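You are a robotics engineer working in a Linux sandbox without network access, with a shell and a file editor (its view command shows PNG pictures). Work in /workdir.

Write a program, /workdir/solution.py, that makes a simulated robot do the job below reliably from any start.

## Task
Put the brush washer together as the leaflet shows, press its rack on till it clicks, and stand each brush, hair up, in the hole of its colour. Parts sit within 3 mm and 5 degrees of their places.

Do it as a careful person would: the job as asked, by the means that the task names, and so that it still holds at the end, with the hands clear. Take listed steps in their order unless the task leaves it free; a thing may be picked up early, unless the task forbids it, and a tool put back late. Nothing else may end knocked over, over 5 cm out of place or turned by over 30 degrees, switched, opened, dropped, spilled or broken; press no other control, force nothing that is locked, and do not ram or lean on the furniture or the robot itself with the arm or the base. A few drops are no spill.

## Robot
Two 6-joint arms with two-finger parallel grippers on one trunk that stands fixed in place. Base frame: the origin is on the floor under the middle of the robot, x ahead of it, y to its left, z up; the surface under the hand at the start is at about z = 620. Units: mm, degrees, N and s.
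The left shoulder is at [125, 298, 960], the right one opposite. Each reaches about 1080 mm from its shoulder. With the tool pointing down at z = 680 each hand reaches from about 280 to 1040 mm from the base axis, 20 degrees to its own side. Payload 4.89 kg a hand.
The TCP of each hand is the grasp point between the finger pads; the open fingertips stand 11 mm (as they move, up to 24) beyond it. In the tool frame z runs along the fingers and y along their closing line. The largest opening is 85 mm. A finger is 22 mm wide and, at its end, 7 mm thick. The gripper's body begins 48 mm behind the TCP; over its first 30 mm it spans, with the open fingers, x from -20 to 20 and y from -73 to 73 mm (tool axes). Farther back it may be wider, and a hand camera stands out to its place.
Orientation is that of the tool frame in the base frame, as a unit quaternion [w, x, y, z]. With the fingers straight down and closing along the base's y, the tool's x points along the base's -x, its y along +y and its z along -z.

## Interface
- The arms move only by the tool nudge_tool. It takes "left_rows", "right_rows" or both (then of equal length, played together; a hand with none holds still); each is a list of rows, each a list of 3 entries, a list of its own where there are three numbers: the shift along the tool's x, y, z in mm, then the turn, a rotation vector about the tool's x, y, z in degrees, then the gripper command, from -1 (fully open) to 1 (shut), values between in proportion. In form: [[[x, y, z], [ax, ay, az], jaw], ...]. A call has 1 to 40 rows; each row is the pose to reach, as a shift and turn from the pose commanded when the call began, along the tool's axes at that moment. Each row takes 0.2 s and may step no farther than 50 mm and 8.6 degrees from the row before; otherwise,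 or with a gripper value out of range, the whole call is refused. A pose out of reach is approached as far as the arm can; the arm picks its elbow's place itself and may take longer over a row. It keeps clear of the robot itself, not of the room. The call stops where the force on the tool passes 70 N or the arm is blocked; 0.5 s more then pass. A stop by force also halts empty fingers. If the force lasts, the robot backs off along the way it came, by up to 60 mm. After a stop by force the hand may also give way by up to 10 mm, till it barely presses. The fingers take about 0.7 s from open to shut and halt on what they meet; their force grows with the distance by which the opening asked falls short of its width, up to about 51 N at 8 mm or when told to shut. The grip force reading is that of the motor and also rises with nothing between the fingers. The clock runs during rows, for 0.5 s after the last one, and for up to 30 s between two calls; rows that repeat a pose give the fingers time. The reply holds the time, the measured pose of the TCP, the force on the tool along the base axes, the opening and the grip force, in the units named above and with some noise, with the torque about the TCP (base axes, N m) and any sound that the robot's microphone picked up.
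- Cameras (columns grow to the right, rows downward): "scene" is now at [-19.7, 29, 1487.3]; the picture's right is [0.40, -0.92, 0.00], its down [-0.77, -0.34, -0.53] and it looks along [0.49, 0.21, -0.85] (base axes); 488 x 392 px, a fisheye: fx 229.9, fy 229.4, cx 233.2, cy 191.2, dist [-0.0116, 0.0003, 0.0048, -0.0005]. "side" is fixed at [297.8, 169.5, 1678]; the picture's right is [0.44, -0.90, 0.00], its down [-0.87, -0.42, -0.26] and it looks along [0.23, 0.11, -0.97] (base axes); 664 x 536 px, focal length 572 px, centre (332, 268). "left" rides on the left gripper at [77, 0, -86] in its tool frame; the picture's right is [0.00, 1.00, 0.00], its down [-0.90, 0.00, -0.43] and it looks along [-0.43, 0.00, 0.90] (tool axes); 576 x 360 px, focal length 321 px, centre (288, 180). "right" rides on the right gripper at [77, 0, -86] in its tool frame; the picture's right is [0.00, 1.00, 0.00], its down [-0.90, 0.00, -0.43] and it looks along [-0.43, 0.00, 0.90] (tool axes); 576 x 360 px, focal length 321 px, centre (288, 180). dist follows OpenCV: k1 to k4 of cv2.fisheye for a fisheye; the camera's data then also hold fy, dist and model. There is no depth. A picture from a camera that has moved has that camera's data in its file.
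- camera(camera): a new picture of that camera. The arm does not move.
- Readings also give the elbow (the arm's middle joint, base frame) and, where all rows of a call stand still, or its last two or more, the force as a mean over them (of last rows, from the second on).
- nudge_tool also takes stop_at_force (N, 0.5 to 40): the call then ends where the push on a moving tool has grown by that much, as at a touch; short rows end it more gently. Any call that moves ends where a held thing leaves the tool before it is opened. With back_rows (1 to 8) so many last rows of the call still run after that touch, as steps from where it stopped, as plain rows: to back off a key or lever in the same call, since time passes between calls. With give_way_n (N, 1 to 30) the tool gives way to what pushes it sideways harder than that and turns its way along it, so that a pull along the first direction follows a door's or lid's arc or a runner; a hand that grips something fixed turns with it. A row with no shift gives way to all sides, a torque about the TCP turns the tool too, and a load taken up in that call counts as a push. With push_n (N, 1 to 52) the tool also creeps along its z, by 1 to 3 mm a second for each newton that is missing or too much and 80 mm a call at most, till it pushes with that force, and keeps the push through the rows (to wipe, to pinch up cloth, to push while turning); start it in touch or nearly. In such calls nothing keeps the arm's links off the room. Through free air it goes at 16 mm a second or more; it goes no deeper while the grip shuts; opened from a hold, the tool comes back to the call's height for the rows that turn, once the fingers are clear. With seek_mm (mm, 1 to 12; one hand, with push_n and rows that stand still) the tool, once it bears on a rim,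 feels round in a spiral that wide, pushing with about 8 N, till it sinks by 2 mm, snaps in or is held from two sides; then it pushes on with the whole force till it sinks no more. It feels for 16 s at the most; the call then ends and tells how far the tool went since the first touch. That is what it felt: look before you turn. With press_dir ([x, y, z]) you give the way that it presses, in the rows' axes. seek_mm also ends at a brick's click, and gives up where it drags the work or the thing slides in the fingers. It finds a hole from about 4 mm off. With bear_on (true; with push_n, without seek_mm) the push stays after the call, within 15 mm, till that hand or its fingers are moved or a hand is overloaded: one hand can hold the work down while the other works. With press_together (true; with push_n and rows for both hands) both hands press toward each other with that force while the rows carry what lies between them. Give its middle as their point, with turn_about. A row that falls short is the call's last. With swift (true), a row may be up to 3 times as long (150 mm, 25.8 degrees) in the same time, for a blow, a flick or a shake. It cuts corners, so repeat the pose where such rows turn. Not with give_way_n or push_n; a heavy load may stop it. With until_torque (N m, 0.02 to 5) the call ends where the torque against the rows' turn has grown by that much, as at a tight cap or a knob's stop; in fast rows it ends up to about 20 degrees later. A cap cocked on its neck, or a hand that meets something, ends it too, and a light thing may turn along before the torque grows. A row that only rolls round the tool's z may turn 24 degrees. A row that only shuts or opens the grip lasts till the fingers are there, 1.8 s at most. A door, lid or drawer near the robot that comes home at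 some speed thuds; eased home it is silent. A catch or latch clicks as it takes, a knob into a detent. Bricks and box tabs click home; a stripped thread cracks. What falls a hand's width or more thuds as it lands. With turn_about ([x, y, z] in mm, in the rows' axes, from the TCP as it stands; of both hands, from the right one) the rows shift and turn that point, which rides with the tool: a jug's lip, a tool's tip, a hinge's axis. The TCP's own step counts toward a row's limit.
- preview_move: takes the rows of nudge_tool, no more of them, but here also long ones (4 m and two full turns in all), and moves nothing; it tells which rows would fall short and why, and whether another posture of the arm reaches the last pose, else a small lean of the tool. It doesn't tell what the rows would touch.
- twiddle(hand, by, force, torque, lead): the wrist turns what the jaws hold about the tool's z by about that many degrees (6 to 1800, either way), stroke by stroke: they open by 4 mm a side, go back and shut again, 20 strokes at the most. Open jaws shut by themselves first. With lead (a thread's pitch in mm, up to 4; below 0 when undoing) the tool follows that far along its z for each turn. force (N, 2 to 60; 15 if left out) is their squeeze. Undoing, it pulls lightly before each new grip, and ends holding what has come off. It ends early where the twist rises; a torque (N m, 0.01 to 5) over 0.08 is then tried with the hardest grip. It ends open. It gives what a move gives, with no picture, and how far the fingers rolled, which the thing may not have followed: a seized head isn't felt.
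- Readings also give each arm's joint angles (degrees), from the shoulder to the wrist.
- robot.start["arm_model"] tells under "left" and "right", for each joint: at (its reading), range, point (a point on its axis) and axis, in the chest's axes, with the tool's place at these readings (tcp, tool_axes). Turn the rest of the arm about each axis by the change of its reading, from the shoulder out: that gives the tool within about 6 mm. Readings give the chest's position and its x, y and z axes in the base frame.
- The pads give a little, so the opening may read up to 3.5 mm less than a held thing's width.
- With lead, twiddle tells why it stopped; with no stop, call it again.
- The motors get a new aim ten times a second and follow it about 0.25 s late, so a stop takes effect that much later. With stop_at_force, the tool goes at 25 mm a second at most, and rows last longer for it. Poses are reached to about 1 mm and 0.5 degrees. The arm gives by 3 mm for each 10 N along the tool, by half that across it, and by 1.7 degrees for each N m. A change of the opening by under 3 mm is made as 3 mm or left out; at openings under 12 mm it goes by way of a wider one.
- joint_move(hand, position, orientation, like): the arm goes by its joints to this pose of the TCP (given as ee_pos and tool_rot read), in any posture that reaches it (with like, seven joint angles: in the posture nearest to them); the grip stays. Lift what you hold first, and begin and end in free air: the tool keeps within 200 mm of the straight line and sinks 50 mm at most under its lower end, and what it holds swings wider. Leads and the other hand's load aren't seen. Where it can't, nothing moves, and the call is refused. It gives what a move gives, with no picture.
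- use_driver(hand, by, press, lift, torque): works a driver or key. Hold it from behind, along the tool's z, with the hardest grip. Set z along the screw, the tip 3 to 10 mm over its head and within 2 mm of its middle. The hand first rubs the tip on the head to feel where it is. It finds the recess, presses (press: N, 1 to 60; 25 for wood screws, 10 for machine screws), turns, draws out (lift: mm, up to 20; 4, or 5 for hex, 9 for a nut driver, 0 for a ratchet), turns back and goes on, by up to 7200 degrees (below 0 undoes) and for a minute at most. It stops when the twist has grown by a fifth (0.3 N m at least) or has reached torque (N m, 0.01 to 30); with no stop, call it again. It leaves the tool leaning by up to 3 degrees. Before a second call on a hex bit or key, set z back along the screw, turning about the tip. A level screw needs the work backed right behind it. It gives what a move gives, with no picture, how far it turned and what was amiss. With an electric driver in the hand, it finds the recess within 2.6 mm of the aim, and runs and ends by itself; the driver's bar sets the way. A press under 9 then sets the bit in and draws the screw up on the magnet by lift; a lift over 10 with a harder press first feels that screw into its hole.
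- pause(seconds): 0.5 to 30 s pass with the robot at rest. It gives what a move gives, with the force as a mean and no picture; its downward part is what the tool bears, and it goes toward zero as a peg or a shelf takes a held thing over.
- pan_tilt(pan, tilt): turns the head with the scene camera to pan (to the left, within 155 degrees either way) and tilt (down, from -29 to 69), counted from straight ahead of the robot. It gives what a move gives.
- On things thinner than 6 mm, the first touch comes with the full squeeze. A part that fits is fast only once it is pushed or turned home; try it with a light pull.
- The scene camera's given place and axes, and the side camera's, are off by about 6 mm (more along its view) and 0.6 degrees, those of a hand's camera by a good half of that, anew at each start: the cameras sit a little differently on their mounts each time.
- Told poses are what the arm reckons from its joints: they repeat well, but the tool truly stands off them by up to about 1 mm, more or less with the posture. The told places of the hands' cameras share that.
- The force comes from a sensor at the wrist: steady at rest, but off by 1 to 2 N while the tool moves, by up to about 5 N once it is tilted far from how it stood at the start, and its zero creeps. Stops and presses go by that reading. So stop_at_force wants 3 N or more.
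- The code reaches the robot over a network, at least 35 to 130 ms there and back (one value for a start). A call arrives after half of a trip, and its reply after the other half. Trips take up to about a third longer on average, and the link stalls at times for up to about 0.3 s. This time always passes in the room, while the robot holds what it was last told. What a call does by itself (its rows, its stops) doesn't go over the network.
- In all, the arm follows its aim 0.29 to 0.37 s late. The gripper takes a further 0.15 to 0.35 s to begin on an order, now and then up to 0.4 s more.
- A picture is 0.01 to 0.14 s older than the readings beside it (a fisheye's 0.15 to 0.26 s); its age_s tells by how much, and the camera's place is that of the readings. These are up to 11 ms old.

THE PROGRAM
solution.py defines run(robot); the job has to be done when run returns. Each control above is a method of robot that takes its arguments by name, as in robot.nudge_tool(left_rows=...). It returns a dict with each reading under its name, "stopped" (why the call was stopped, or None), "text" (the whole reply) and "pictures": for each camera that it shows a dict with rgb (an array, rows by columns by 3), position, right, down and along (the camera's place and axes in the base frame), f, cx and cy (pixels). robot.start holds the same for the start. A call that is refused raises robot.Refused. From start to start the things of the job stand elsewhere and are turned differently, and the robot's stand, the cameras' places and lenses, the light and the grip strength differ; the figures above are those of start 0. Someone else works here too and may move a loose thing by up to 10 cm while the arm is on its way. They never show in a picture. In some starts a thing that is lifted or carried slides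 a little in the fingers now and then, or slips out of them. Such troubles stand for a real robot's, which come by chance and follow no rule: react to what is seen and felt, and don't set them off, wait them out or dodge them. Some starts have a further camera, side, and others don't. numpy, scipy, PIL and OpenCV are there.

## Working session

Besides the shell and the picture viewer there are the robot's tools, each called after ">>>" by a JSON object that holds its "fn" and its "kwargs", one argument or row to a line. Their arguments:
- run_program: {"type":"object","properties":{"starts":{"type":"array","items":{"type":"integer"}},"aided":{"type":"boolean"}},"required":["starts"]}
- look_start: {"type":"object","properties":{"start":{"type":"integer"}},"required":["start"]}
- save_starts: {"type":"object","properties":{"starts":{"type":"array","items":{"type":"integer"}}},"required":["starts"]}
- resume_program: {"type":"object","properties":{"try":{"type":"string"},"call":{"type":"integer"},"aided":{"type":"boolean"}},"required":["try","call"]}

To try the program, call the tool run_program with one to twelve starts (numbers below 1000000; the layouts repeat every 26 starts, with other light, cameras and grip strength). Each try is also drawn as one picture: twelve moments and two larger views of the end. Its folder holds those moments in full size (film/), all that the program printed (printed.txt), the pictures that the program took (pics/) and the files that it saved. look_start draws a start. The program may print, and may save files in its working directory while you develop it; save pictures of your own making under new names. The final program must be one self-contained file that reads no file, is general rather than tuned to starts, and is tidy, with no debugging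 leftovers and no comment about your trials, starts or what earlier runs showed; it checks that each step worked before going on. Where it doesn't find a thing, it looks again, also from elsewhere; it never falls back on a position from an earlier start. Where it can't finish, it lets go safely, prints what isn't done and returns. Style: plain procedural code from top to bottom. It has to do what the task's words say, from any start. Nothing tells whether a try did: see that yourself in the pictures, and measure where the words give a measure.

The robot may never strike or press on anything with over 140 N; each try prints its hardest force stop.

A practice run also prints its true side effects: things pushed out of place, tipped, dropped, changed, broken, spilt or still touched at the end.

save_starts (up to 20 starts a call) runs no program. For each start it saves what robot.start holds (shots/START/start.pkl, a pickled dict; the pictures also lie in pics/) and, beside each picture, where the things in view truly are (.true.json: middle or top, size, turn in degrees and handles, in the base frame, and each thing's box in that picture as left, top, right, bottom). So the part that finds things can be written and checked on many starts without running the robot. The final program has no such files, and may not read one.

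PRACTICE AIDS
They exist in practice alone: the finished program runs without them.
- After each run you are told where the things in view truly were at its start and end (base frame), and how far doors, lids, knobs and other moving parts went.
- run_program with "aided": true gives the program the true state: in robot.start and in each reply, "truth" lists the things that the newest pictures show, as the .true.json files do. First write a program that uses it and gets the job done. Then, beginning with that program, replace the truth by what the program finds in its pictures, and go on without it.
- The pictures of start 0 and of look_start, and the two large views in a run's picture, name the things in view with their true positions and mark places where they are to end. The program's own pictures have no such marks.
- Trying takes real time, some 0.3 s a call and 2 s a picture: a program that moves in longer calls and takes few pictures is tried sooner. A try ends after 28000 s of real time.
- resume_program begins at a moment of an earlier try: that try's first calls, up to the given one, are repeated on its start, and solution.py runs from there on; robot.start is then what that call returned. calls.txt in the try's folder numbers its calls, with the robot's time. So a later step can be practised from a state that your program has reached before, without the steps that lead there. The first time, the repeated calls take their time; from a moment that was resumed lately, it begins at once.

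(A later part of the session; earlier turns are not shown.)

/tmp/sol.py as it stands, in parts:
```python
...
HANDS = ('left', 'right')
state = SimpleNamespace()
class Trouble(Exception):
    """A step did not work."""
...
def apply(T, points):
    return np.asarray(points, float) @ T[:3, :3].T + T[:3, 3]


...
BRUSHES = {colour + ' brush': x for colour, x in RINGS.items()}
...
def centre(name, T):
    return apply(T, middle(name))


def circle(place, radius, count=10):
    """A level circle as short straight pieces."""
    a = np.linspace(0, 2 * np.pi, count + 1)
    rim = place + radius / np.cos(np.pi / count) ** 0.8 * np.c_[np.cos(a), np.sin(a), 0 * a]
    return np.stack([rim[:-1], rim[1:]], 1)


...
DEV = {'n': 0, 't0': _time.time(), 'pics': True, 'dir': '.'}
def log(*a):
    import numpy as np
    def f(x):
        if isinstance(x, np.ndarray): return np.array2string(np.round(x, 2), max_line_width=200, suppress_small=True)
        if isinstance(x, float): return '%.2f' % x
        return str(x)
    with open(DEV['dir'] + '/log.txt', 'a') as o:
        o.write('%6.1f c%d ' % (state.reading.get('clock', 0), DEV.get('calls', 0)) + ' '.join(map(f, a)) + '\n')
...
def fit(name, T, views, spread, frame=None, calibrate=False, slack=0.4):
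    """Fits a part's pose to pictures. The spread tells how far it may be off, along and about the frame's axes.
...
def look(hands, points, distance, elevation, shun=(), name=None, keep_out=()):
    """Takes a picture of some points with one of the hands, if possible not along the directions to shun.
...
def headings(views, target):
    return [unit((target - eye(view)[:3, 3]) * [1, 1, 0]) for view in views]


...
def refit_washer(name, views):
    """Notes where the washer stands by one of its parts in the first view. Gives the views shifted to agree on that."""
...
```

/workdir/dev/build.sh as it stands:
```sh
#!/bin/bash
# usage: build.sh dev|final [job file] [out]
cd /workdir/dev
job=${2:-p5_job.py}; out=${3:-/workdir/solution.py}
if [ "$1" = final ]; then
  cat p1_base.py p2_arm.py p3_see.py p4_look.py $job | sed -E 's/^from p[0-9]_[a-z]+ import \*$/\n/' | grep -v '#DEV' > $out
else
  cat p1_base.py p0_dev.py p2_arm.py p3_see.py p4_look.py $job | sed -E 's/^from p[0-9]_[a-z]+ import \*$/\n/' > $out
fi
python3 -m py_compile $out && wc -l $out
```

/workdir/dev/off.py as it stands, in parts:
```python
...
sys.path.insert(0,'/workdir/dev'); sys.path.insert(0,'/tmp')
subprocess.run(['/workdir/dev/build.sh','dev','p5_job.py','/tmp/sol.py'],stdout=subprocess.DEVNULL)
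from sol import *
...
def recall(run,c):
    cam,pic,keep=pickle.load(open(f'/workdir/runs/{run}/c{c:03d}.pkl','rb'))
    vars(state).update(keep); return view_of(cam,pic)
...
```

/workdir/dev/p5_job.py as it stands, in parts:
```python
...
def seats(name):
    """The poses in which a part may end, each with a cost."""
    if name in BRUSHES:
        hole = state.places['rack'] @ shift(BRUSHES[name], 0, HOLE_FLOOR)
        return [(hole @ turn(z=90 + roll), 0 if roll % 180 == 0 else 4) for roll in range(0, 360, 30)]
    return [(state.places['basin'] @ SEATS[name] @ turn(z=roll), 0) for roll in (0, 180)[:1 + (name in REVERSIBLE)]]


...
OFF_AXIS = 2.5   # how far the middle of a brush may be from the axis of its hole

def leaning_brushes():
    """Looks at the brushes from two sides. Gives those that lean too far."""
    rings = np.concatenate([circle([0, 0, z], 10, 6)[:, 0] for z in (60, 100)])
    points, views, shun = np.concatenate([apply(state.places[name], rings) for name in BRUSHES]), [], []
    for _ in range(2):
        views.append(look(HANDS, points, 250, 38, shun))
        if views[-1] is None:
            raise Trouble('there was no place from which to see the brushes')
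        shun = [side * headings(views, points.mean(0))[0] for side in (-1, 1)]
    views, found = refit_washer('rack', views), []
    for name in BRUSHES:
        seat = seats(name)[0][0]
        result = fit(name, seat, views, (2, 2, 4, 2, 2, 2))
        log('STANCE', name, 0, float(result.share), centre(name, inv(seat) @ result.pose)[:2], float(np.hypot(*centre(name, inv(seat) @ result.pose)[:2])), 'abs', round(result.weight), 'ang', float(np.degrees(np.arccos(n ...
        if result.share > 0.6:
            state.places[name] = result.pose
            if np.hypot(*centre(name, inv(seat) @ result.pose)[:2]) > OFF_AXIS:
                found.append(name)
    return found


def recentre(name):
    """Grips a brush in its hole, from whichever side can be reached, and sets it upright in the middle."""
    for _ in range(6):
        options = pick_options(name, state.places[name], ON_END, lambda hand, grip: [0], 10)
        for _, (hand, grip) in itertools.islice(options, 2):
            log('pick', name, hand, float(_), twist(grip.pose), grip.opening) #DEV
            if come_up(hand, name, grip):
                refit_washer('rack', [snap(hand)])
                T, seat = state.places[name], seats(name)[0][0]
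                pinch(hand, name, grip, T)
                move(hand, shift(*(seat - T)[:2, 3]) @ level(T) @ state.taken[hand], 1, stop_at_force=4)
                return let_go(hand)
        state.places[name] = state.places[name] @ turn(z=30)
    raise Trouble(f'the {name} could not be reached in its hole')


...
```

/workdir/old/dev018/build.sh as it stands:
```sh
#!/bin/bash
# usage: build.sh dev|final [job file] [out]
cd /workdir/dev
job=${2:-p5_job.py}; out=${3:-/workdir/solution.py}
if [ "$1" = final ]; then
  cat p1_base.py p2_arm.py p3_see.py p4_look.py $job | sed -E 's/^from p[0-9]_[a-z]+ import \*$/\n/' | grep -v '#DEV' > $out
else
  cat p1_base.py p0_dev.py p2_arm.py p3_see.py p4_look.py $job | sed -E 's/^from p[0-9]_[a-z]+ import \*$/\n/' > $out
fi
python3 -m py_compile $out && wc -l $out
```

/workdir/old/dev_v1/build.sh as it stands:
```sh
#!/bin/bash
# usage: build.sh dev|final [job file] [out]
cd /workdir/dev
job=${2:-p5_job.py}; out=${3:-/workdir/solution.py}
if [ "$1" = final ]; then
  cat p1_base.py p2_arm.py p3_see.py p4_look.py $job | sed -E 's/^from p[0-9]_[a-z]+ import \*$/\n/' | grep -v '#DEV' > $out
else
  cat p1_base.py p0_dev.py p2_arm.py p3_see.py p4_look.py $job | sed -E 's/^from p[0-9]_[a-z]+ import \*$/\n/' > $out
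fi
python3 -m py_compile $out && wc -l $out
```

```bash
cd /workdir && tail -42 runs/045_start409/log.txt | head -18; python3 -c "
import cv2,numpy as np
a=[cv2.imread('runs/045_start409/f%03d.jpg'%n) for n in (326,327)]
cv2.imwrite('/tmp/a.png',np.concatenate(a,0))"
```

```text
1361.8 c466 nudge left 35 {} off 1.30 0.40 [0.1 0.5 1.3] 19.20 [-88.  10. 110. 120.  90. -88.] 
1364.1 c467 nudge right 8 {} off 1.40 0.10 [ 1.4 -0.6  2. ] 85.00 [ 49.  70.  33. 124.  62. -51.] 
1365.1 c468 look right None 250
1365.1 c469 snap right cpu 246.30
1375.0 c470 nudge right 40 {} off 2.30 0.20 [0.5 0.2 0.5] 85.00 [-23. -13. 118. 106.  89. -25.] 
1376.0 c471 nudge right 2 {} off 0.90 0.30 [0.7 0.4 0.4] 85.00 [-25. -15. 120. 105.  90. -25.] 
1380.3 c472 nudge left 18 {} off 1.20 0.20 [-0.2  0.6  0.8] 19.20 [-39.  -0. 136. 140.  86. -39.] 
1383.0 c473 nudge left 3 {} off 0.50 0.20 [-0.3  0.5  0.9] 85.00 [-39.  -0. 136. 140.  86. -39.] 
1384.0 c474 look left None 250
1384.0 c475 snap left cpu 246.60
1384.0 c475   fit 325 rack 2 share 0.99 w 90 x [0.91 0.25 0.39 0.   0.01 0.14] at [474.29 546.68 636.47   0.34  -0.14 -44.84]
1384.0 c475 washer rack 0.99 89.65
1384.0 c475   fit 326 red brush 2 share 0.80 w 20 x [ 1.68 -0.29 -1.15 -0.5  -0.03 -0.03] at [439.45 583.73 640.85  -0.32  -0.56  45.12]
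1384.0 c475 STANCE red brush 0 0.80 [ 1.67 -0.29] 1.70 abs 20 ang 104.52
1384.0 c475   fit 327 yellow brush 2 share 0.78 w 22 x [ 0.47  0.48 -3.21  0.98  0.31  0.02] at [472.73 548.12 638.79   0.95   0.34  45.17]
1384.0 c475 STANCE yellow brush 0 0.78 [0.45 0.48] 0.65 abs 22 ang 104.52
1384.0 c475   fit 328 green brush 2 share 0.97 w 25 x [ 2.01  0.34 -0.4  -0.12  0.97 -0.  ] at [511.33 510.33 641.6   -0.35   0.53  45.15]
1384.0 c475 STANCE green brush 0 0.97 [2.01 0.34] 2.04 abs 25 ang 104.52
```

View /tmp/a.png

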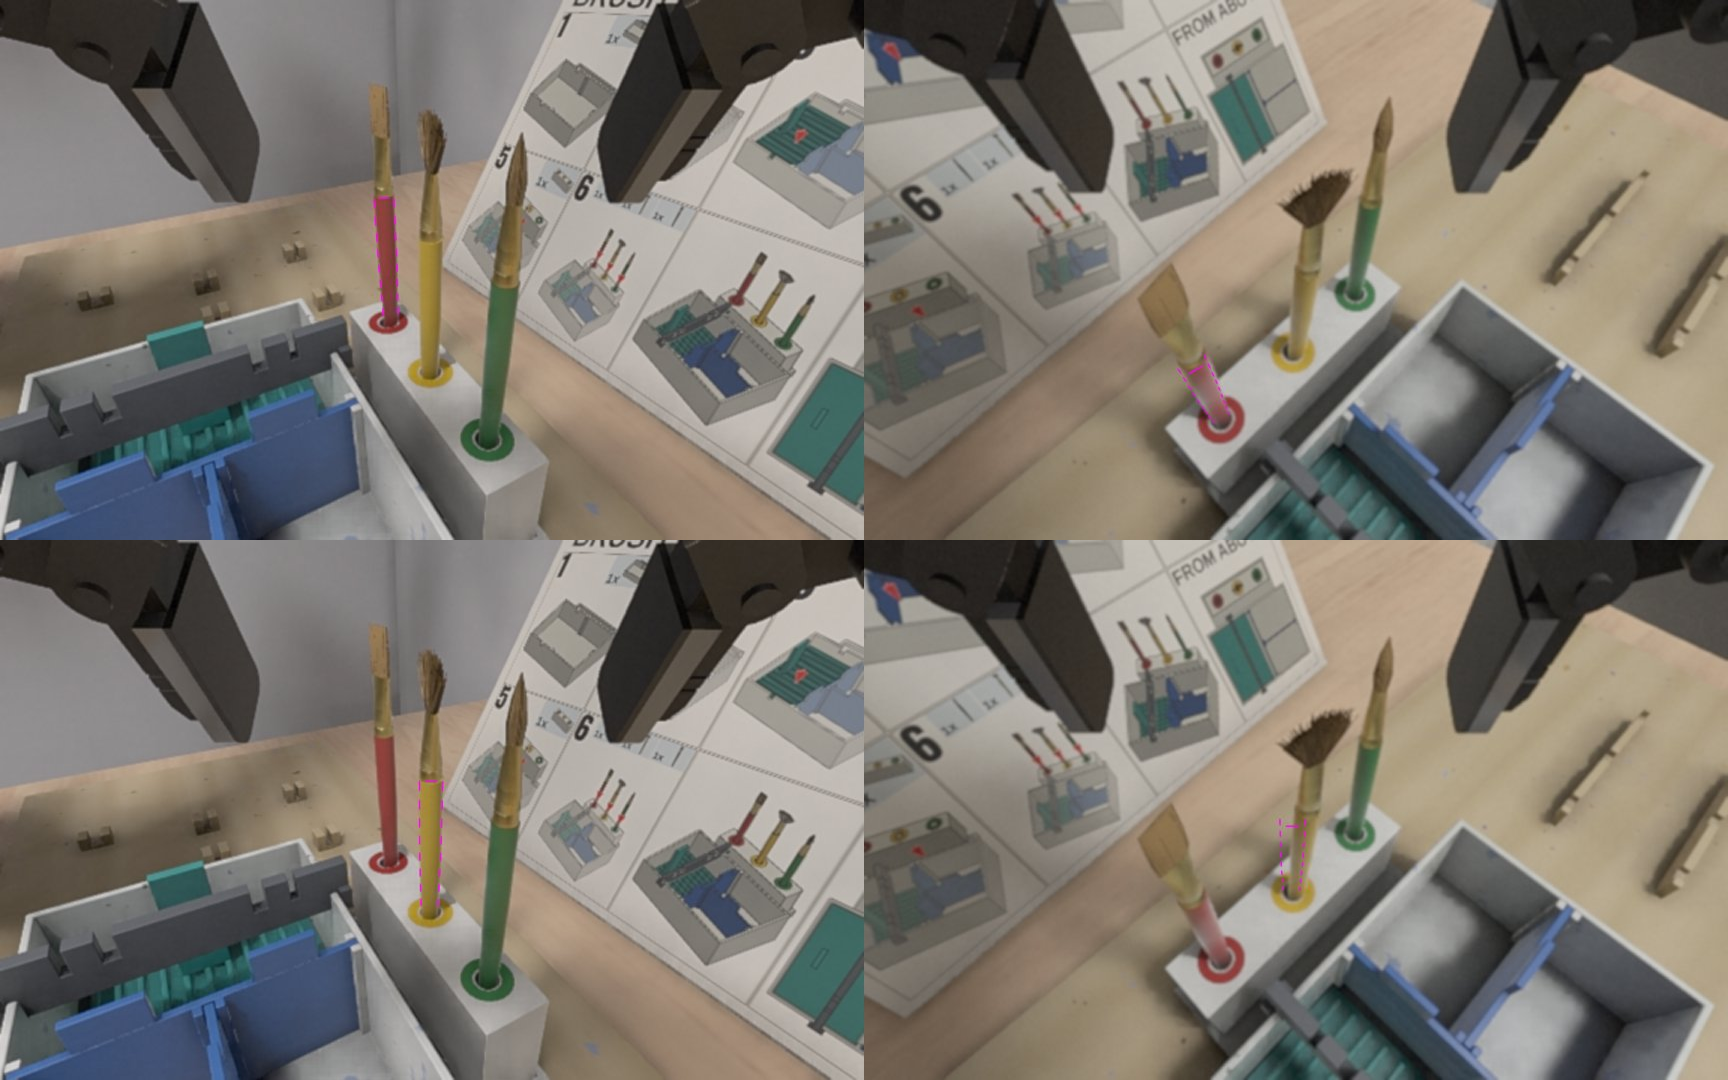

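```bash
cd /workdir/dev && python3 - <<'E'
s=open('p5_job.py').read()
a=s.index('def leaning_brushes():'); b=s.index('def recentre(name):')
new='''def off_axis(name):
    return np.hypot(*centre(name, inv(seats(name)[0][0]) @ state.places[name])[:2])


def leaning_brushes():
    """Looks at the brushes from two sides, or from more if one shows badly. Gives those that lean too far."""
    rings = np.concatenate([circle([0, 0, z], 10, 6)[:, 0] for z in (60, 100)])
    points, views = np.concatenate([apply(state.places[name], rings) for name in BRUSHES]), []
    for _ in range(4):
        shun = [side * heading for heading in headings(views, points.mean(0)) for side in (-1, 1)]
        views.append(look(HANDS, points, 250, 38, shun))
        if views[-1] is None:
            raise Trouble('there was no place from which to see the brushes')
        if views[1:]:
            agreed = refit_washer('rack', views)
            fits = {name: fit(name, seats(name)[0][0], agreed, (2, 2, 4, 2, 2, 2)) for name in BRUSHES}
            if all(result.share > 0.88 for result in fits.values()):
                break
    seen = {name: result.pose for name, result in fits.items() if result.share > 0.6}
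    state.places.update(seen)
    for name in BRUSHES: log('STANCE', name, 0, float(fits[name].share), centre(name, inv(seats(name)[0][0]) @ state.places[name])[:2], float(off_axis(name)), 'abs', round(fits[name].weight), 'ang', len(views)) #DEV
    return [name for name in seen if off_axis(name) > OFF_AXIS]


'''
open('p5_job.py','w').write(s[:a]+new+s[b:])
E
cat > t_409.py <<'E'
from off import *
r='045_start409'
vs={c:recall(r,c) for c in (481,478,469,475)}
state.random=np.random.default_rng(0)
for cs in [(469,475),(469,475,478),(469,475,481),(469,475,478,481)]:
    agreed=refit_washer('rack',[vs[c] for c in cs])
    out=[]
    for name in BRUSHES:
        seat=seats(name)[0][0]; f=fit(name,seat,agreed,(2,2,4,2,2,2))
        out.append('%s %.2f %.2f'%(name[0],f.share,np.hypot(*centre(name,inv(seat)@f.pose)[:2])))
    print(cs,out)
E
python3 t_409.py
```

```text
(469, 475) ['r 0.81 1.67', 'y 0.77 0.69', 'g 0.98 2.03']
(469, 475, 478) ['r 0.76 1.67', 'y 0.85 3.15', 'g 0.93 2.21']
(469, 475, 481) ['r 0.82 1.87', 'y 0.88 3.62', 'g 0.97 2.07']
(469, 475, 478, 481) ['r 0.76 1.94', 'y 0.82 3.60', 'g 0.93 2.20']
```

```bash
cd /workdir && dev/build.sh final && grep -nE "DEV|log\(|pickle|open\(|show\(|truth" solution.py; awk 'length>120{print FILENAME": "FNR}' solution.py; python3 -m pyflakes solution.py 2>&1 | head; python3 - <<'E'
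import ast,re
s=open('/workdir/solution.py').read(); t=ast.parse(s)
names=[n.name for n in t.body if isinstance(n,(ast.FunctionDef,ast.ClassDef))]
for n in t.body:
    if isinstance(n,ast.Assign):
        for g in n.targets:
            names+= [e.id for e in ast.walk(g) if isinstance(e,ast.Name)]
print([n for n in names if len(re.findall(r'\b%s\b'%n,s))<2])
print(len(re.findall(r'\n\n\n\n',s)))
E
sed -n 1,330p solution.py
```

```text
2013 /workdir/solution.py
436:        k = next((k for k in range(len(way) - 1, 1, -1) if is_open([way[0], way[k]])), 1)
445:        if is_open([branch[-1], q]):
448:            if is_open([first[-1], second[-1]]):
474:    def is_open(way):
639:    common = np.log(cv2.GaussianBlur(state.hue_counts[camera], (0, 0), 3) + 1)
661:    logs = np.log(cv2.GaussianBlur(rgb, (0, 0), 0.6) + 8)
797:    return x[np.argmax(np.log(total) @ weights - 0.5 * (((x - mean) / spread) ** 2).sum(1))]
python3.13: No module named pyflakes
[]
0
"""Assembles the brush washer and stands the brushes in its rack.

Poses are 4 x 4 matrices in mm. The frames of the board and of the basin have their origin on the board under the
basin's middle, x toward the rack's socket, y to the left and z up. A part's frame has its origin in the middle of its
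underside, x along its length, y through its thickness and z up as it is to stand.
"""
import heapq
import itertools
import re
from functools import lru_cache
from types import SimpleNamespace

import cv2
import numpy as np
from numpy.linalg import inv
from scipy.spatial.transform import Rotation

HANDS = ('left', 'right')
state = SimpleNamespace()


class Trouble(Exception):
    """A step did not work."""


# ---------------------------------------------------------------- poses

def pose(d):
    """A pose from six numbers: a shift and a rotation vector in degrees."""
    T = np.eye(4)
    T[:3, :3] = cv2.Rodrigues(np.radians(np.asarray(d[3:], float)))[0]
    T[:3, 3] = d[:3]
    return T


def twist(T):
    """The six numbers of a pose."""
    return np.r_[T[:3, 3], np.degrees(Rotation.from_matrix(T[:3, :3]).as_rotvec())]


def shift(x=0, y=0, z=0):
    T = np.eye(4)
    T[:3, 3] = x, y, z
    return T


def turn(x=0, y=0, z=0):
    return pose((0, 0, 0, x, y, z))


def apply(T, points):
    return np.asarray(points, float) @ T[:3, :3].T + T[:3, 3]


def apart(A, B):
    """The distance and the angle between two poses."""
    d = twist(inv(A) @ B)
    return np.linalg.norm(d[:3]), np.linalg.norm(d[3:])


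def unit(v):
    return v / np.maximum(np.linalg.norm(v, axis=-1, keepdims=True), 1e-9)


def level(T):
    """The upright pose with the same place and heading."""
    return shift(*T[:3, 3]) @ turn(z=np.degrees(np.arctan2(T[1, 0], T[0, 0])))


def unrolled(T):
    """The pose rolled about its z so that its y is level."""
    return T @ turn(z=np.degrees(np.arctan2(-T[2, 1], -T[2, 0])))


def other(hand):
    return HANDS[1 - HANDS.index(hand)]


# ---------------------------------------------------------------- shapes

def box(x0, x1, y0, y1, z0, z1):
    return np.sort(np.array([[x0, y0, z0], [x1, y1, z1]], float), axis=0)


def lattice(boxes, count=2):
    """Points spread evenly through each box: its corners, unless more are asked for."""
    shares = np.array(list(itertools.product(np.linspace(0, 1, count), repeat=3)))
    return boxes[:, :1] + shares * (boxes[:, 1:] - boxes[:, :1])


def basin_boxes():
    back, front, rim, floor, wall = 45.3, -104.5, 70, 5.2, 3.55
    middle = (back + front) / 2
    boxes = [box(front, back, -105, 105, 0, floor), box(back, 105.6, -80, 80, 0, 6.8),
             box(back, 65.9, -80, 80, 6.8, 13.8), box(101.5, 105.6, -80, 80, 6.8, 13.8)]
    for s in (-1, 1):
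        boxes += [box(front + wall, back - wall, s * 105, s * (105 - wall), floor, rim),
                  box(65.9, 101.5, s * 76, s * 80, 6.8, 13.8),
                  box(middle + s * 2.6, middle + s * 6.4, wall - 105, wall - 100, floor, rim)]
    for x, s in ((front, 1), (back, -1)):
        inner = x + s * wall
        boxes += [box(x, inner, -105, 40.2, floor, rim), box(x, inner, 49.8, 105, floor, rim),
                  box(x, inner, 40.2, 49.8, floor, 59)]
        boxes += [box(inner, inner + s * 5, t * 2.6, t * 6.4, floor, rim) for t in (-1, 1)]
    return boxes


def long_divider_boxes():
    boxes = [box(-70.3, 70.3, -1.9, 1.9, 0, 64.8)]
    for s in (-1, 1):
        boxes += [box(s * 20.2, s * 49.8, -1.9, 1.9, 64.8, 81), box(s * 2.6, s * 6.3, -1.9, -6.9, 0, 64.8)]
    return boxes


def comb_boxes():
    boxes = [box(-82.9, 82.9, -3.85, 3.85, 0, 16), box(-30, 30, -3.85, 3.85, 16, 30)]
    for s in (-1, 1):
        boxes += [box(s * 37.7, s * 49.9, -3.85, 3.85, 16, 30), box(s * 54.1, s * 82.9, -3.85, 3.85, 16, 30)]
        boxes += [box(s * 76.2, s * 82.9, t * 3.85, t * 7.8, 0, 7.4) for t in (-1, 1)]
    return boxes


def board_boxes():
    """The board, the table under it, the rails of the brushes and the blocks that hold parts upright."""
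    boxes = [box(-165, 165, -440, 440, -9, 0), box(-210, 510, -500, 500, -629, -9)]
    boxes += [box(x - 3, x + 3, -342, -196, 0, 21) for x in (-79, 3)]
    for x, span in ((80, 50), (-5, 30), (-108, 55)):
        boxes += [box(x - 12, x + 12, y - 8, y + 8, 0, 15) for y in (240 - span, 240 + span)]
    return boxes


RINGS = {'red': -52.0, 'yellow': 0.0, 'green': 52.0}
BRUSHES = {colour + ' brush': x for colour, x in RINGS.items()}
RACK_TOP, HOLE_FLOOR = 62, 5.5
HANDLE = np.array([[0, 2.9], [49, 4.2], [99, 5.3], [141, 5.3]])   # place along it, radius
SHAPES = {name: np.array(boxes) for name, boxes in {
    'basin': basin_boxes(),
    'long divider': long_divider_boxes(),
    'short divider': [box(-48.6, 48.6, -1.9, 1.9, 0, 64.8), box(-14.8, 14.8, -1.9, 1.9, 64.8, 81)],
    'scrub plate': [box(-69.7, 69.7, -45.8, 45.8, 0, 3.9), box(-13.9, 13.9, 23.6, 29.2, 3.9, 82)],
    'comb': comb_boxes(),
    'rack': [box(-75, 75, -16.85, 16.85, 0, RACK_TOP)],
    **{name: [box(-4, 4, -4, 4, 0, 40), box(-5.4, 5.4, -5.4, 5.4, 40, 143), box(-4, 4, -4, 4, 143, 195)]
       for name in BRUSHES},
}.items()}
COLOURS = {'basin': 'grey', 'long divider': 'blue', 'short divider': 'blue', 'scrub plate': 'teal', 'comb': 'grey',
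           'rack': 'grey', **{name: name.split()[0] for name in BRUSHES}}
SEATS = {'long divider': shift(-29.6, 0, 5), 'short divider': shift(-29.6, -51.6, 5) @ turn(z=90),
         'scrub plate': shift(-29.6, 53.9, 5), 'comb': shift(-29.6, 45, 59), 'rack': shift(83.7, 0, 6.8) @ turn(z=-90)}
UPRIGHT, ON_END, FLAT = [np.eye(4)], [turn(y=90), turn(y=-90)], [turn(x=90), turn(x=-90)]
RESTS = {'basin': UPRIGHT, 'long divider': UPRIGHT + FLAT, 'short divider': UPRIGHT + FLAT[:1],
         'scrub plate': UPRIGHT + [turn(x=-102), turn(x=132)], 'comb': UPRIGHT + [turn(x=100)] + ON_END[:1],
         'rack': UPRIGHT + FLAT[:1] + ON_END[:1], **dict.fromkeys(BRUSHES, ON_END[:1])}   # how a part can rest
STEPS = list(SEATS) + list(BRUSHES)
REVERSIBLE = ('short divider', 'comb')

BOARD = np.array(board_boxes())
TABLE = BOARD[1]
TABLE_TOP, BOARD_THICKNESS, RAIL_HEIGHT = 620, 9, 15
ROOM = np.array([box(520, 700, -1500, 1100, -629, 2000), box(-1500, 700, 890, 1100, -629, 2000),
                 box(-1500, -400, -1500, -780, -629, 230)])   # two walls and a workbench
LAMP, LAMP_PLACE = np.array([box(-175, 175, -7, 97, -122, 122)]), shift(-476, 376, 870) @ turn(z=-8) @ turn(x=4)
TRUNK = np.array([box(-120, 170, -555, 555, -230, -160), box(-125, -35, -45, 45, -160, 450),
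                  box(-140, 40, -90, 90, 450, 640)])
LEAFLET_WIDTH, LEAFLET_DEPTH, LEAFLET_HEIGHT = 420, 193, 265


def middle(name):
    return (SHAPES[name].min((0, 1)) + SHAPES[name].max((0, 1))) / 2


def centre(name, T):
    return apply(T, middle(name))


def circle(place, radius, count=10):
    """A level circle as short straight pieces."""
    a = np.linspace(0, 2 * np.pi, count + 1)
    rim = place + radius / np.cos(np.pi / count) ** 0.8 * np.c_[np.cos(a), np.sin(a), 0 * a]
    return np.stack([rim[:-1], rim[1:]], 1)


@lru_cache(None)
def creases(name):
    """The edges of a part, as short pieces given by their two ends."""
    boxes, found, axes = SHAPES[name], {}, np.eye(3)
    quadrants = 0.02 * np.array(list(itertools.product((-1, 1), repeat=2)))
    longest = 16 if name == 'basin' else 10
    for b, a in itertools.product(boxes, range(3)):
        u, v = (a + 1) % 3, (a + 2) % 3
        cuts = np.unique(np.clip(boxes[:, :, a], b[0, a], b[1, a]))
        for cu, cv in itertools.product(b[:, u], b[:, v]):
            foot = cu * axes[u] + cv * axes[v]
            stretches = foot + np.outer((cuts[1:] + cuts[:-1]) / 2, axes[a])
            probes = (stretches[:, None] + quadrants @ axes[[u, v]])[:, :, None]
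            filled = ((probes > boxes[:, 0]) & (probes < boxes[:, 1])).all(-1).any(-1).sum(-1)
            for is_edge, run in itertools.groupby(range(len(stretches)), lambda i: filled[i] % 2):
                run = list(run)
                low, high = cuts[run[0]], cuts[run[-1] + 1]
                ends = foot + np.outer(np.linspace(low, high, int(np.ceil((high - low) / longest)) + 1), axes[a])
                if is_edge:
                    found.update({tuple(np.round(p + q, 2)): (p, q) for p, q in zip(ends, ends[1:])})
    pieces = np.array(list(found.values()))
    if name == 'rack':
        pieces = np.concatenate([pieces] + [circle([x, 0, RACK_TOP + 0.05], 12.25) for x in RINGS.values()])
    return pieces


def edges(name, eye):
    """The edges that a part shows to a point in its frame. A brush shows its handle, whose butt counts three times."""
    if name not in BRUSHES:
        return creases(name)
    z = np.linspace(0, HANDLE[-1, 0], 15)
    axis, radius, near = np.outer(z, [0, 0, 1]), np.interp(z, *HANDLE.T)[:, None], unit(eye * [1, 1, 0])
    sides = np.stack([axis + s * radius * np.cross(near, [0, 0, 1]) for s in (-1, 1)], 1)
    butt, neck = sides[0] + 0.6 * radius[0] * near * np.sign(eye[2]), sides[-1] + 0.9 * radius[-1] * near
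    return np.concatenate([np.stack([sides[:-1], sides[1:]], 2).reshape(-1, 2, 3), [butt, butt, butt, neck]])


@lru_cache(None)
def lumps(name):
    """The convex pieces of a part that have its colour, as points."""
    if name not in BRUSHES:
        return lattice(SHAPES[name])
    rims = [circle([0, 0, z], radius)[:, 0] for z, radius in HANDLE]
    return np.array([np.r_[a, b] for a, b in zip(rims, rims[1:])])


def resting(name, attitude):
    """The pose of a part that is turned like this and rests with its middle over the origin."""
    T = attitude @ shift(*-middle(name))
    return shift(z=-apply(T, lattice(SHAPES[name]))[..., 2].min()) @ T


# ---------------------------------------------------------------- the arms as a model

UPPER_ARM, FOREARM, SIDEWAYS, WRIST, HAND_LENGTH = 425, 392, 134, 100, 242
JOINT_RANGE = np.array([[-165, -90, 12, -60, 25, -170], [165, 107, 158, 266, 155, 170]])
PARKING = np.array([[-25, -15, 120, 105, 90, -25], [-25, 48, 60, 108, 90, -25], [-88, 10, 110, 120, 90, -88],
                    [0, -32, 140, 108, 90, 0], [-160, -58, 18, -40, 90, -160]], float)
MIRRORS = {'right': np.eye(4), 'left': np.diag([1.0, -1, 1, 1])}
DOWN = turn(y=180)
OPEN = 85
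SWAY = np.array([0.5, 0.5, 0.6, 1, 0.6, 1.5])   # how freely each joint is turned in the search for a way
SAG = 20   # room that is left under a load, in case it slides in the fingers


def rod(a, b, radius):
    """A row of overlapping balls, each as x, y, z, radius."""
    count = int(np.ceil(np.linalg.norm(np.subtract(a, b)) / radius)) + 1
    return np.c_[np.linspace(a, b, count), np.full(count, radius)]


def carry(T, balls):
    return np.c_[apply(T, balls[:, :3]), balls[:, 3]]


LINKS = [np.r_[rod((0, 0, -130), (0, 0, 20), 72), rod((0, 40, 0), (0, 158, 0), 66)],
         np.r_[rod((0, 138, 70), (0, 138, 400), 58), rod((0, 30, 425), (0, 150, 425), 66)],
         np.r_[rod((0, 7, 40), (0, 7, 330), 46), rod((0, -10, 392), (0, 30, 392), 68),
               [(x, -22, z, 32) for x in (-21, 21) for z in (-21, 21)]],
         rod((-15, 134, 0), (60, 134, 0), 50),
         rod((0, 0, 20), (0, 0, -70), 48)]
CAMERA = np.array([82, 0, -97, 36])   # in the tool's frame
FOOT = np.array([[0, 0, -160, 110]])   # the robot keeps a forearm this far from the foot of its arm


def fingertip(opening):
    """How far the fingertips stand beyond the TCP."""
    return np.sqrt(57.5 ** 2 - (opening / 2 - 5.5) ** 2) - 33


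@lru_cache(None)
def hand_balls(opening):
    """The gripper and its camera, in the tool's frame."""
    h, tip = opening / 2, fingertip(opening)
    knuckle = (h + 25.7, tip - 51)
    finger = [rod((x, h + 3.75, tip - 3.75), (x, h + 3.75, tip - 34), 3.75)[::2] for x in (-7.3, 0, 7.3)]
    finger += [[[x, h + y, tip - 0.5, 0.5] for x in (-10, 10) for y in (0.5, 6.5)],
               rod((0, h + 7, tip - 15), (0, h + 12, tip - 40), 7)]
    finger += [rod((x, h + 7.7, tip - 44), (x, 13, -77), 8) for x in (-12, 12)]
    finger += [rod((0, h + 12, tip - 46), (0, *knuckle), 11),
               rod((0, *knuckle), (0, 55 + opening / 12, -63 - opening / 3.5), 13)]
    finger = np.concatenate(finger)
    body = [rod((0, -25, -69), (0, 25, -69), 22), rod((0, 0, -112), (0, 0, -140), 44),
            [CAMERA, [50, 0, -125, 22]]]
    return np.concatenate([finger, finger * [1, -1, 1, 1], *body])


@lru_cache(None)
def part_balls(name):
    """Balls over the surface of a part."""
    points = [np.array(list(itertools.product(*[np.linspace(lo, hi, int((hi - lo) / 12) + 2) for lo, hi in b.T])))
              for b in SHAPES[name]]
    points = np.concatenate(points)
    points = points[np.unique(np.round(points / 10), axis=0, return_index=True)[1]]
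    return np.c_[points, np.full(len(points), 2.0)]


def chain(hand, q):
    """The frames of the arm's links, and the tool's pose. The left arm is the mirror image of the right one."""
    frames = [state.shoulders[hand] @ MIRRORS[hand] @ turn(z=q[0])]
    for step in (turn(y=q[1]), shift(z=UPPER_ARM) @ turn(y=q[2]), shift(z=FOREARM) @ turn(y=-q[3]),
                 shift(WRIST, SIDEWAYS, 0) @ turn(x=90 - q[4])):
        frames.append(frames[-1] @ step)
    return frames, frames[-1] @ shift(z=-HAND_LENGTH) @ turn(z=-q[5]) @ DOWN @ MIRRORS[hand]


def reaches_backward(q):
    """Whether an arm has its wrist behind its shoulder."""
    return UPPER_ARM * np.sin(np.radians(q[1])) + FOREARM * np.sin(np.radians(q[1] + q[2])) < 0


def solve(hand, T):
    """The joint angles for a tool pose in the arm's present posture, or None."""
    T = MIRRORS[hand] @ inv(state.shoulders[hand]) @ T @ MIRRORS[hand]
    along = T[:3, 2]
    wrist = T[:3, 3] - HAND_LENGTH * along
    radius = np.hypot(wrist[0], wrist[1])
    if radius < SIDEWAYS + 25:
        return None
    aside = np.arcsin(SIDEWAYS / radius)
    swing = np.arctan2(wrist[1], wrist[0]) - (np.pi - aside if state.backward[hand] else aside)
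    out, side = np.array([np.cos(swing), np.sin(swing), 0]), np.array([-np.sin(swing), np.cos(swing), 0])
    pitch = np.arctan2(-along @ out, -along[2])
    link = np.cos(pitch) * out - [0, 0, np.sin(pitch)]
    reach = wrist - WRIST * link
    r, z = reach @ out, reach[2]
    bend = (r * r + z * z - UPPER_ARM ** 2 - FOREARM ** 2) / (2 * UPPER_ARM * FOREARM)
    if abs(bend) >= 1:
```

```bash
cd /workdir && sed -n 330,625p solution.py
```

```text
    if abs(bend) >= 1:
        return None
    elbow = np.arccos(bend)
    lift = np.arctan2(r, z) - np.arctan2(FOREARM * np.sin(elbow), UPPER_ARM + FOREARM * bend)
    q = np.degrees([swing, lift, elbow, lift + elbow - pitch, np.arccos(np.clip(along @ side, -1, 1)),
                    np.arctan2(link @ T[:3, 1], -link @ T[:3, 0])])
    low, high = state.ranges[hand]
    q = (q - low) % 360 + low
    return q if (q <= high).all() else None


def arm_balls(hand, q, opening, load=None):
    """Balls over each link, over the hand, and over its load (a part's name and its pose in the tool's frame)."""
    frames, T = chain(hand, q)
    groups = [carry(F, link) for F, link in zip(frames, LINKS)] + [carry(T, hand_balls(round(opening)))]
    return groups + [carry(shift(z=-sag) @ T @ load[1], part_balls(load[0])) for sag in (0, SAG) if load]


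def arm_now(hand, loaded=True):
    return np.concatenate(arm_balls(hand, joints(hand), width(hand), state.held[hand] if loaded else None))


# ---------------------------------------------------------------- keeping clear

def leaflet_solids():
    """The leaflet stands like a tent. Until it has been seen, a wider one stands in for it."""
    known = state.leaflet is not None
    T = state.leaflet if known else state.board @ shift(275, 0, -BOARD_THICKNESS)
    half = LEAFLET_WIDTH / 2 + (8 if known else 130)
    lean = np.degrees(np.arctan2(LEAFLET_DEPTH / 2, LEAFLET_HEIGHT))
    slope = np.hypot(LEAFLET_DEPTH / 2, LEAFLET_HEIGHT)
    return [(T @ shift(x=-LEAFLET_DEPTH / 2) @ turn(y=lean), np.array([box(-5, 40, -half, half, 0, slope + 5)])),
            (T, np.array([box(-20, LEAFLET_DEPTH / 2, -half, half, 0, LEAFLET_HEIGHT - 40)]))]


def surroundings(without=(), more=None):
    """All that the arm has to keep clear of, as boxes. Parts that are being looked for may stand anywhere."""
    places = {name: T for name, T in {**state.places, **(more or {})}.items() if name not in without}
    solids = [(state.board, BOARD), (state.board, ROOM), (state.board @ LAMP_PLACE, LAMP), (state.chest, TRUNK)]
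    solids += leaflet_solids() + [(T, SHAPES[name]) for name, T in places.items()]
    if state.searching:
        solids.append((state.board, np.array([box(-210, 250, -500, 500, 0, 90)])))
    frames = np.array([inv(T @ shift(*b.mean(0))) for T, boxes in solids for b in boxes])
    halves = np.concatenate([(boxes[:, 1] - boxes[:, 0]) / 2 for _, boxes in solids])
    return frames[:, :3].reshape(-1, 4).T, halves


def inset(points, top):
    """How far one or more points lie inside the edges of the board or of the table, seen from above."""
    places = apply(inv(state.board), points)[..., :2]
    return np.minimum(places - top[0, :2], top[1, :2] - places).min()


def gap_to_things(balls, world):
    frames, halves = world
    outside = np.abs((balls[:, :3] @ frames[:3] + frames[3]).reshape(len(balls), -1, 3)) - halves
    beyond = np.maximum(outside, 0)
    distance = np.sqrt(np.einsum('ijk,ijk->ij', beyond, beyond).min(1))
    inside = distance == 0
    distance[inside] = outside[inside].max(2).min(1)
    return (distance - balls[:, 3]).min()


def gap_between(a, b):
    squares = (a[:, :3] ** 2).sum(1)[:, None] + (b[:, :3] ** 2).sum(1) - 2 * a[:, :3] @ b[:, :3].T
    return (np.sqrt(np.maximum(squares, 0)) - a[:, 3:] - b[:, 3]).min()


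def clearance(hand, q, opening, load, world, neighbour):
    """The least gap from the arm to the things, to itself and to the balls of the other arm."""
    if q is None:
        return -np.inf
    base, upper, fore, *outer = arm_balls(hand, q, opening, load)
    tip = np.concatenate(outer)
    moving = np.concatenate([upper[2:], fore, tip])
    return min(gap_to_things(moving, world), gap_between(moving, neighbour),
               gap_between(fore, carry(state.shoulders[hand], FOOT)), gap_between(tip, np.r_[base, upper[:-2]]) - 16,
               gap_between(np.concatenate(outer[2:]), fore) + 20)


def joint_line(hand, a, b, step):
    """Joint angles along the straight line from a to b, close enough for the tool to move by about a step."""
    probes = [chain(hand, q)[1] for q in np.linspace(a, b, 7)]
    longest = max(max(d / step, angle / (step / 6)) for d, angle in map(apart, probes, probes[1:]))
    return np.linspace(a, b, int(np.ceil(max(6 * longest, np.abs(b - a).max() / 8))) + 2)[1:]


def ways(hand, a, b):
    """Lists of corners that a way from a to b may take: straight, over the top, swung inward."""
    yield [a, b]
    A, B = chain(hand, a)[1], chain(hand, b)[1]
    for rise, back in ((50, 0), (110, 0), (0, 70), (180, 0), (100, 70), (260, 0)):
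        above = [solve(hand, shift(z=max(min(A[2, 3], B[2, 3]) + rise - T[2, 3], rise / 3)) @ T @ shift(z=-back))
                 for T in (A, B)]
        if any(q is not None for q in above):
            yield [a, *(q for q in above if q is not None), b]
    for swing in (15, 25, 40):
        yield [a, np.r_[swing, a[1:]], np.r_[swing, b[1:]], b]


def grown_way(hand, a, b, is_open):
    """Grows a tree of open steps from either end until the two meet. Gives the corners of that way, or None."""
    def nearest(tree, q):
        return tree[np.argmin(np.linalg.norm((np.array([branch[-1] for branch in tree]) - q) / SWAY, axis=1))]

    def straightened(way):
        k = next((k for k in range(len(way) - 1, 1, -1) if is_open([way[0], way[k]])), 1)
        return way[:1] + straightened(way[k:]) if way[1:] else way

    trees = [[a]], [[b]]
    for n, spread in enumerate(np.linspace(5, 60, 1200)):
        aim = a + state.random.uniform(0, 1) * (b - a) + state.random.normal(0, spread, 6) * SWAY
        branch = nearest(trees[n % 2], aim)
        stride = unit((aim - branch[-1]) / SWAY) * SWAY * state.random.uniform(4, 30)
        q = np.clip(branch[-1] + stride, *state.ranges[hand])
        if is_open([branch[-1], q]):
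            trees[n % 2].append(branch + [q])
            first, second = (nearest(tree, q) for tree in trees)
            if is_open([first[-1], second[-1]]):
                return straightened(first + second[::-1])
    return None


def find_way(hand, goal):
    """A clear way to these joint angles, as its corners, or None. It may be tight only near its ends.

    If it can, it keeps a load low and well over the table.
    """
    start, load = joints(hand), state.held[hand]
    scene = (width(hand), load, surroundings(), arm_now(other(hand)))
    ends = [(chain(hand, q)[1], clearance(hand, q, *scene) - 2) for q in (start, goal)]

    def risk(T):
        place = centre(load[0], T @ load[1])
        return np.array([max(-inset(place, TABLE), -150), max(place[2] - TABLE_TOP, 150) / 3])

    def is_clear(q):
        T = chain(hand, q)[1]
        if load and (risk(T) > np.maximum(*(risk(end) for end, _ in ends)) + leeway).any():
            return False
        need = min([22] + [gap + 0.1 * np.linalg.norm(T[:3, 3] - end[:3, 3]) for end, gap in ends])
        same = q if np.abs(q - start).max() < 10 else solve(hand, T)
        return same is not None and np.abs(same - q).max() < 1 and clearance(hand, q, *scene) >= need

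    def is_open(way):
        return all(map(is_clear, way[1:])) and all(map(is_clear, state.random.permutation(
            np.concatenate([joint_line(hand, a, b, 20) for a, b in zip(way, way[1:])]))))

    for leeway in (25, 70, np.inf) if load else [np.inf]:
        way = next(filter(is_open, ways(hand, start, goal)), None) or grown_way(hand, start, goal, is_open)
        if way:
            return way
    return None


def choose_home(hand):
    """Finds where an arm can wait. One that cannot get its elbow forward past the lamp keeps it back."""
    if joints(hand)[1] < -10 and not find_way(hand, PARKING[1]):
        state.ranges[hand][1, 1] = 0
    world, far = surroundings(), np.array([[0, 0, -1e4, 0]])
    for q in PARKING:
        away = apart(chain(hand, q)[1], state.board)[0]
        if away > 450 and clearance(hand, q, OPEN, None, world, far) > 30 and find_way(hand, q):
            state.homes[hand], state.parked[hand] = q, np.concatenate(arm_balls(hand, q, OPEN))
            return


# ---------------------------------------------------------------- moving

def tool(hand):
    w, x, y, z = state.reading[hand + '_tool_rot']
    T = shift(*state.reading[hand + '_ee_pos'])
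    T[:3, :3] = Rotation.from_quat([x, y, z, w]).as_matrix()
    return T


def joints(hand):
    return np.delete(np.array(state.reading[hand + '_joint angles'], float), 2)


def width(hand):
    return float(np.clip(state.reading[hand + '_width'], 0, OPEN))


def force(hand):
    return np.array(state.reading[hand + '_wrist_force'], float)


def note(reading):
    """Takes in a new reading, and notices a click or the loss of a part."""
    state.reading = reading
    state.clicked |= bool(re.search('heard:.*(click|snap)', reading['text']))
    for hand, load in state.held.items():
        if load and (width(hand) < 0.4 * state.spans[hand] or 'left the tool' in (reading['stopped'] or '')):
            state.held[hand], state.aim[hand] = None, tool(hand)
            state.last_seen[load[0]] = centre(load[0], tool(hand) @ load[1])
            raise Trouble(f'the {load[0]} slipped out of the fingers')


def rest(seconds=0.5):
    note(state.robot.pause(seconds=seconds))


def nudge(hand, poses, **options):
    """One call that takes the tool through these poses. Gives why it stopped early, or None."""
    jaw = 1 - 2 * state.opening[hand] / OPEN
    steps = [twist(inv(state.aim[hand]) @ T).tolist() for T in poses]
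    reading = state.robot.nudge_tool(**{hand + '_rows': [[d[:3], d[3:], jaw] for d in steps]}, **options)
    note(reading)
    distance, angle = apart(poses[-1], tool(hand))
    unloaded = np.linalg.norm(force(hand)) < 5
    lost = reading['stopped'] or 'push_n' in options or unloaded and (distance > 1.8 or angle > 0.8)
    state.aim[hand] = tool(hand) if lost else poses[-1] @ pose(0.3 * twist(inv(poses[-1]) @ tool(hand)))
    return reading['stopped']


def follow(hand, poses, **options):
    """Takes the tool through any number of poses. Gives why it stopped early, or None."""
    while poses:
        count = len(list(itertools.takewhile(lambda T: apart(state.aim[hand], T)[1] < 110, poses[:40])))
        stopped = nudge(hand, poses[:count], **options)
        poses = poses[count:]
        if stopped or poses and apart(state.aim[hand], poses[0])[1] > 8:
            return stopped or 'it fell short'
    return None


def line(A, B, step):
    d = twist(inv(A) @ B)
    count = int(np.ceil(max(np.linalg.norm(d[:3]) / step, np.linalg.norm(d[3:]) / 5, 1)))
    return [A @ pose(d * k / count) for k in range(1, count + 1)]


def move(hand, T, step=12, **options):
    """Moves the tool in a straight line. Gives why it stopped early, or None."""
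    return follow(hand, line(state.aim[hand], T, step), **options)


def set_fingers(hand, opening):
    if opening != state.opening[hand]:
        state.opening[hand] = opening
        nudge(hand, [state.aim[hand]] * 3)


def travel(hand, T):
    """Takes the tool to a pose by a clear way. False if there is none, or if the arm fell short.

    A load may come to hang lower than is known, so it is carried slowly and the arm stops at a touch.
    """
    goal = solve(hand, T)
    way = None if goal is None else find_way(hand, goal)
    if way is None:
        return False
    poses = line(state.aim[hand], chain(hand, way[0])[1], 30)
    for a, b in zip(way, way[1:]):
        for q in joint_line(hand, a, b, 26 if state.held[hand] else 36):
            U = chain(hand, q)[1]
            poses += line(poses[-1], U, 14 if U[2, 3] < state.board[2, 3] + 130 else 45)
        poses.append(poses[-1])
    stopped = follow(hand, poses, stop_at_force=16) if state.held[hand] else follow(hand, poses)
    if stopped:
        raise Trouble(f'the {hand} arm was stopped on its way: {stopped}')
    distance, angle = apart(tool(hand), T)
    return distance < 6 and angle < 3


def rise(hand):
    """Draws a hand that is low up and away: a loaded one straight up, an empty one back along its fingers first."""
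    load = state.held[hand]
    lowest = arm_balls(hand, joints(hand), width(hand), load)[-1][:, 2].min()
    height = state.board[2, 3] + (70 if load else 130) - lowest
    if height > 0:
        back = state.aim[hand] @ shift(z=0 if load else -25)
        poses = line(state.aim[hand], back, 5) + line(back, shift(z=height) @ back, 5)
        scene = (width(hand), None, surroundings(), arm_now(other(hand)))
        least = min(clearance(hand, joints(hand), *scene), 5) - 2
        poses = list(itertools.takewhile(lambda T: clearance(hand, solve(hand, T), *scene) > least, poses))
        follow(hand, poses, stop_at_force=25)


def is_home(hand):
    return np.abs(joints(hand) - state.homes[hand]).max() < 5


def go_home(hand):
    if not is_home(hand) and not travel(hand, chain(hand, state.homes[hand])[1]):
        raise Trouble(f'the {hand} arm found no way back')


# ---------------------------------------------------------------- pictures

HUES = {'grey': [(0, 0)], 'wood': [(0.155, -0.21)], 'red': [(0.9, -0.12), (0.6, -0.05)], 'yellow': [(0.21, -1.1)],
        'blue': [(-0.3, 0.42), (-0.13, 0.22)], 'teal': [(-0.8, -0.03), (-0.36, 0)],
        'green': [(-0.55, -0.5), (-0.32, -0.3)]}   # the log of red and of blue over green, in light and in shade
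LOOSE, WIDE = (5, 5, 6, 4, 4, 5), (6, 6, 9, 9, 9, 7)   # how far a pose may be off, in mm and degrees
TILTS = [turn(y=pitch) @ turn(x=roll) for pitch in (0, -25, 25) for roll in range(-90, 270, 20)]
```

```bash
cd /workdir && cp solution.py old/final_v2.py && rm -rf old/dev_v2 && mkdir old/dev_v2 && cp dev/p*.py old/dev_v2/; ls runs | tail -8; ls runs | grep -E "start4(1[0-9]|[2-9][0-9])$"
```

```text
043_start357
044_start357
045_start390
045_start393
045_start398
045_start406
045_start407
045_start409
```

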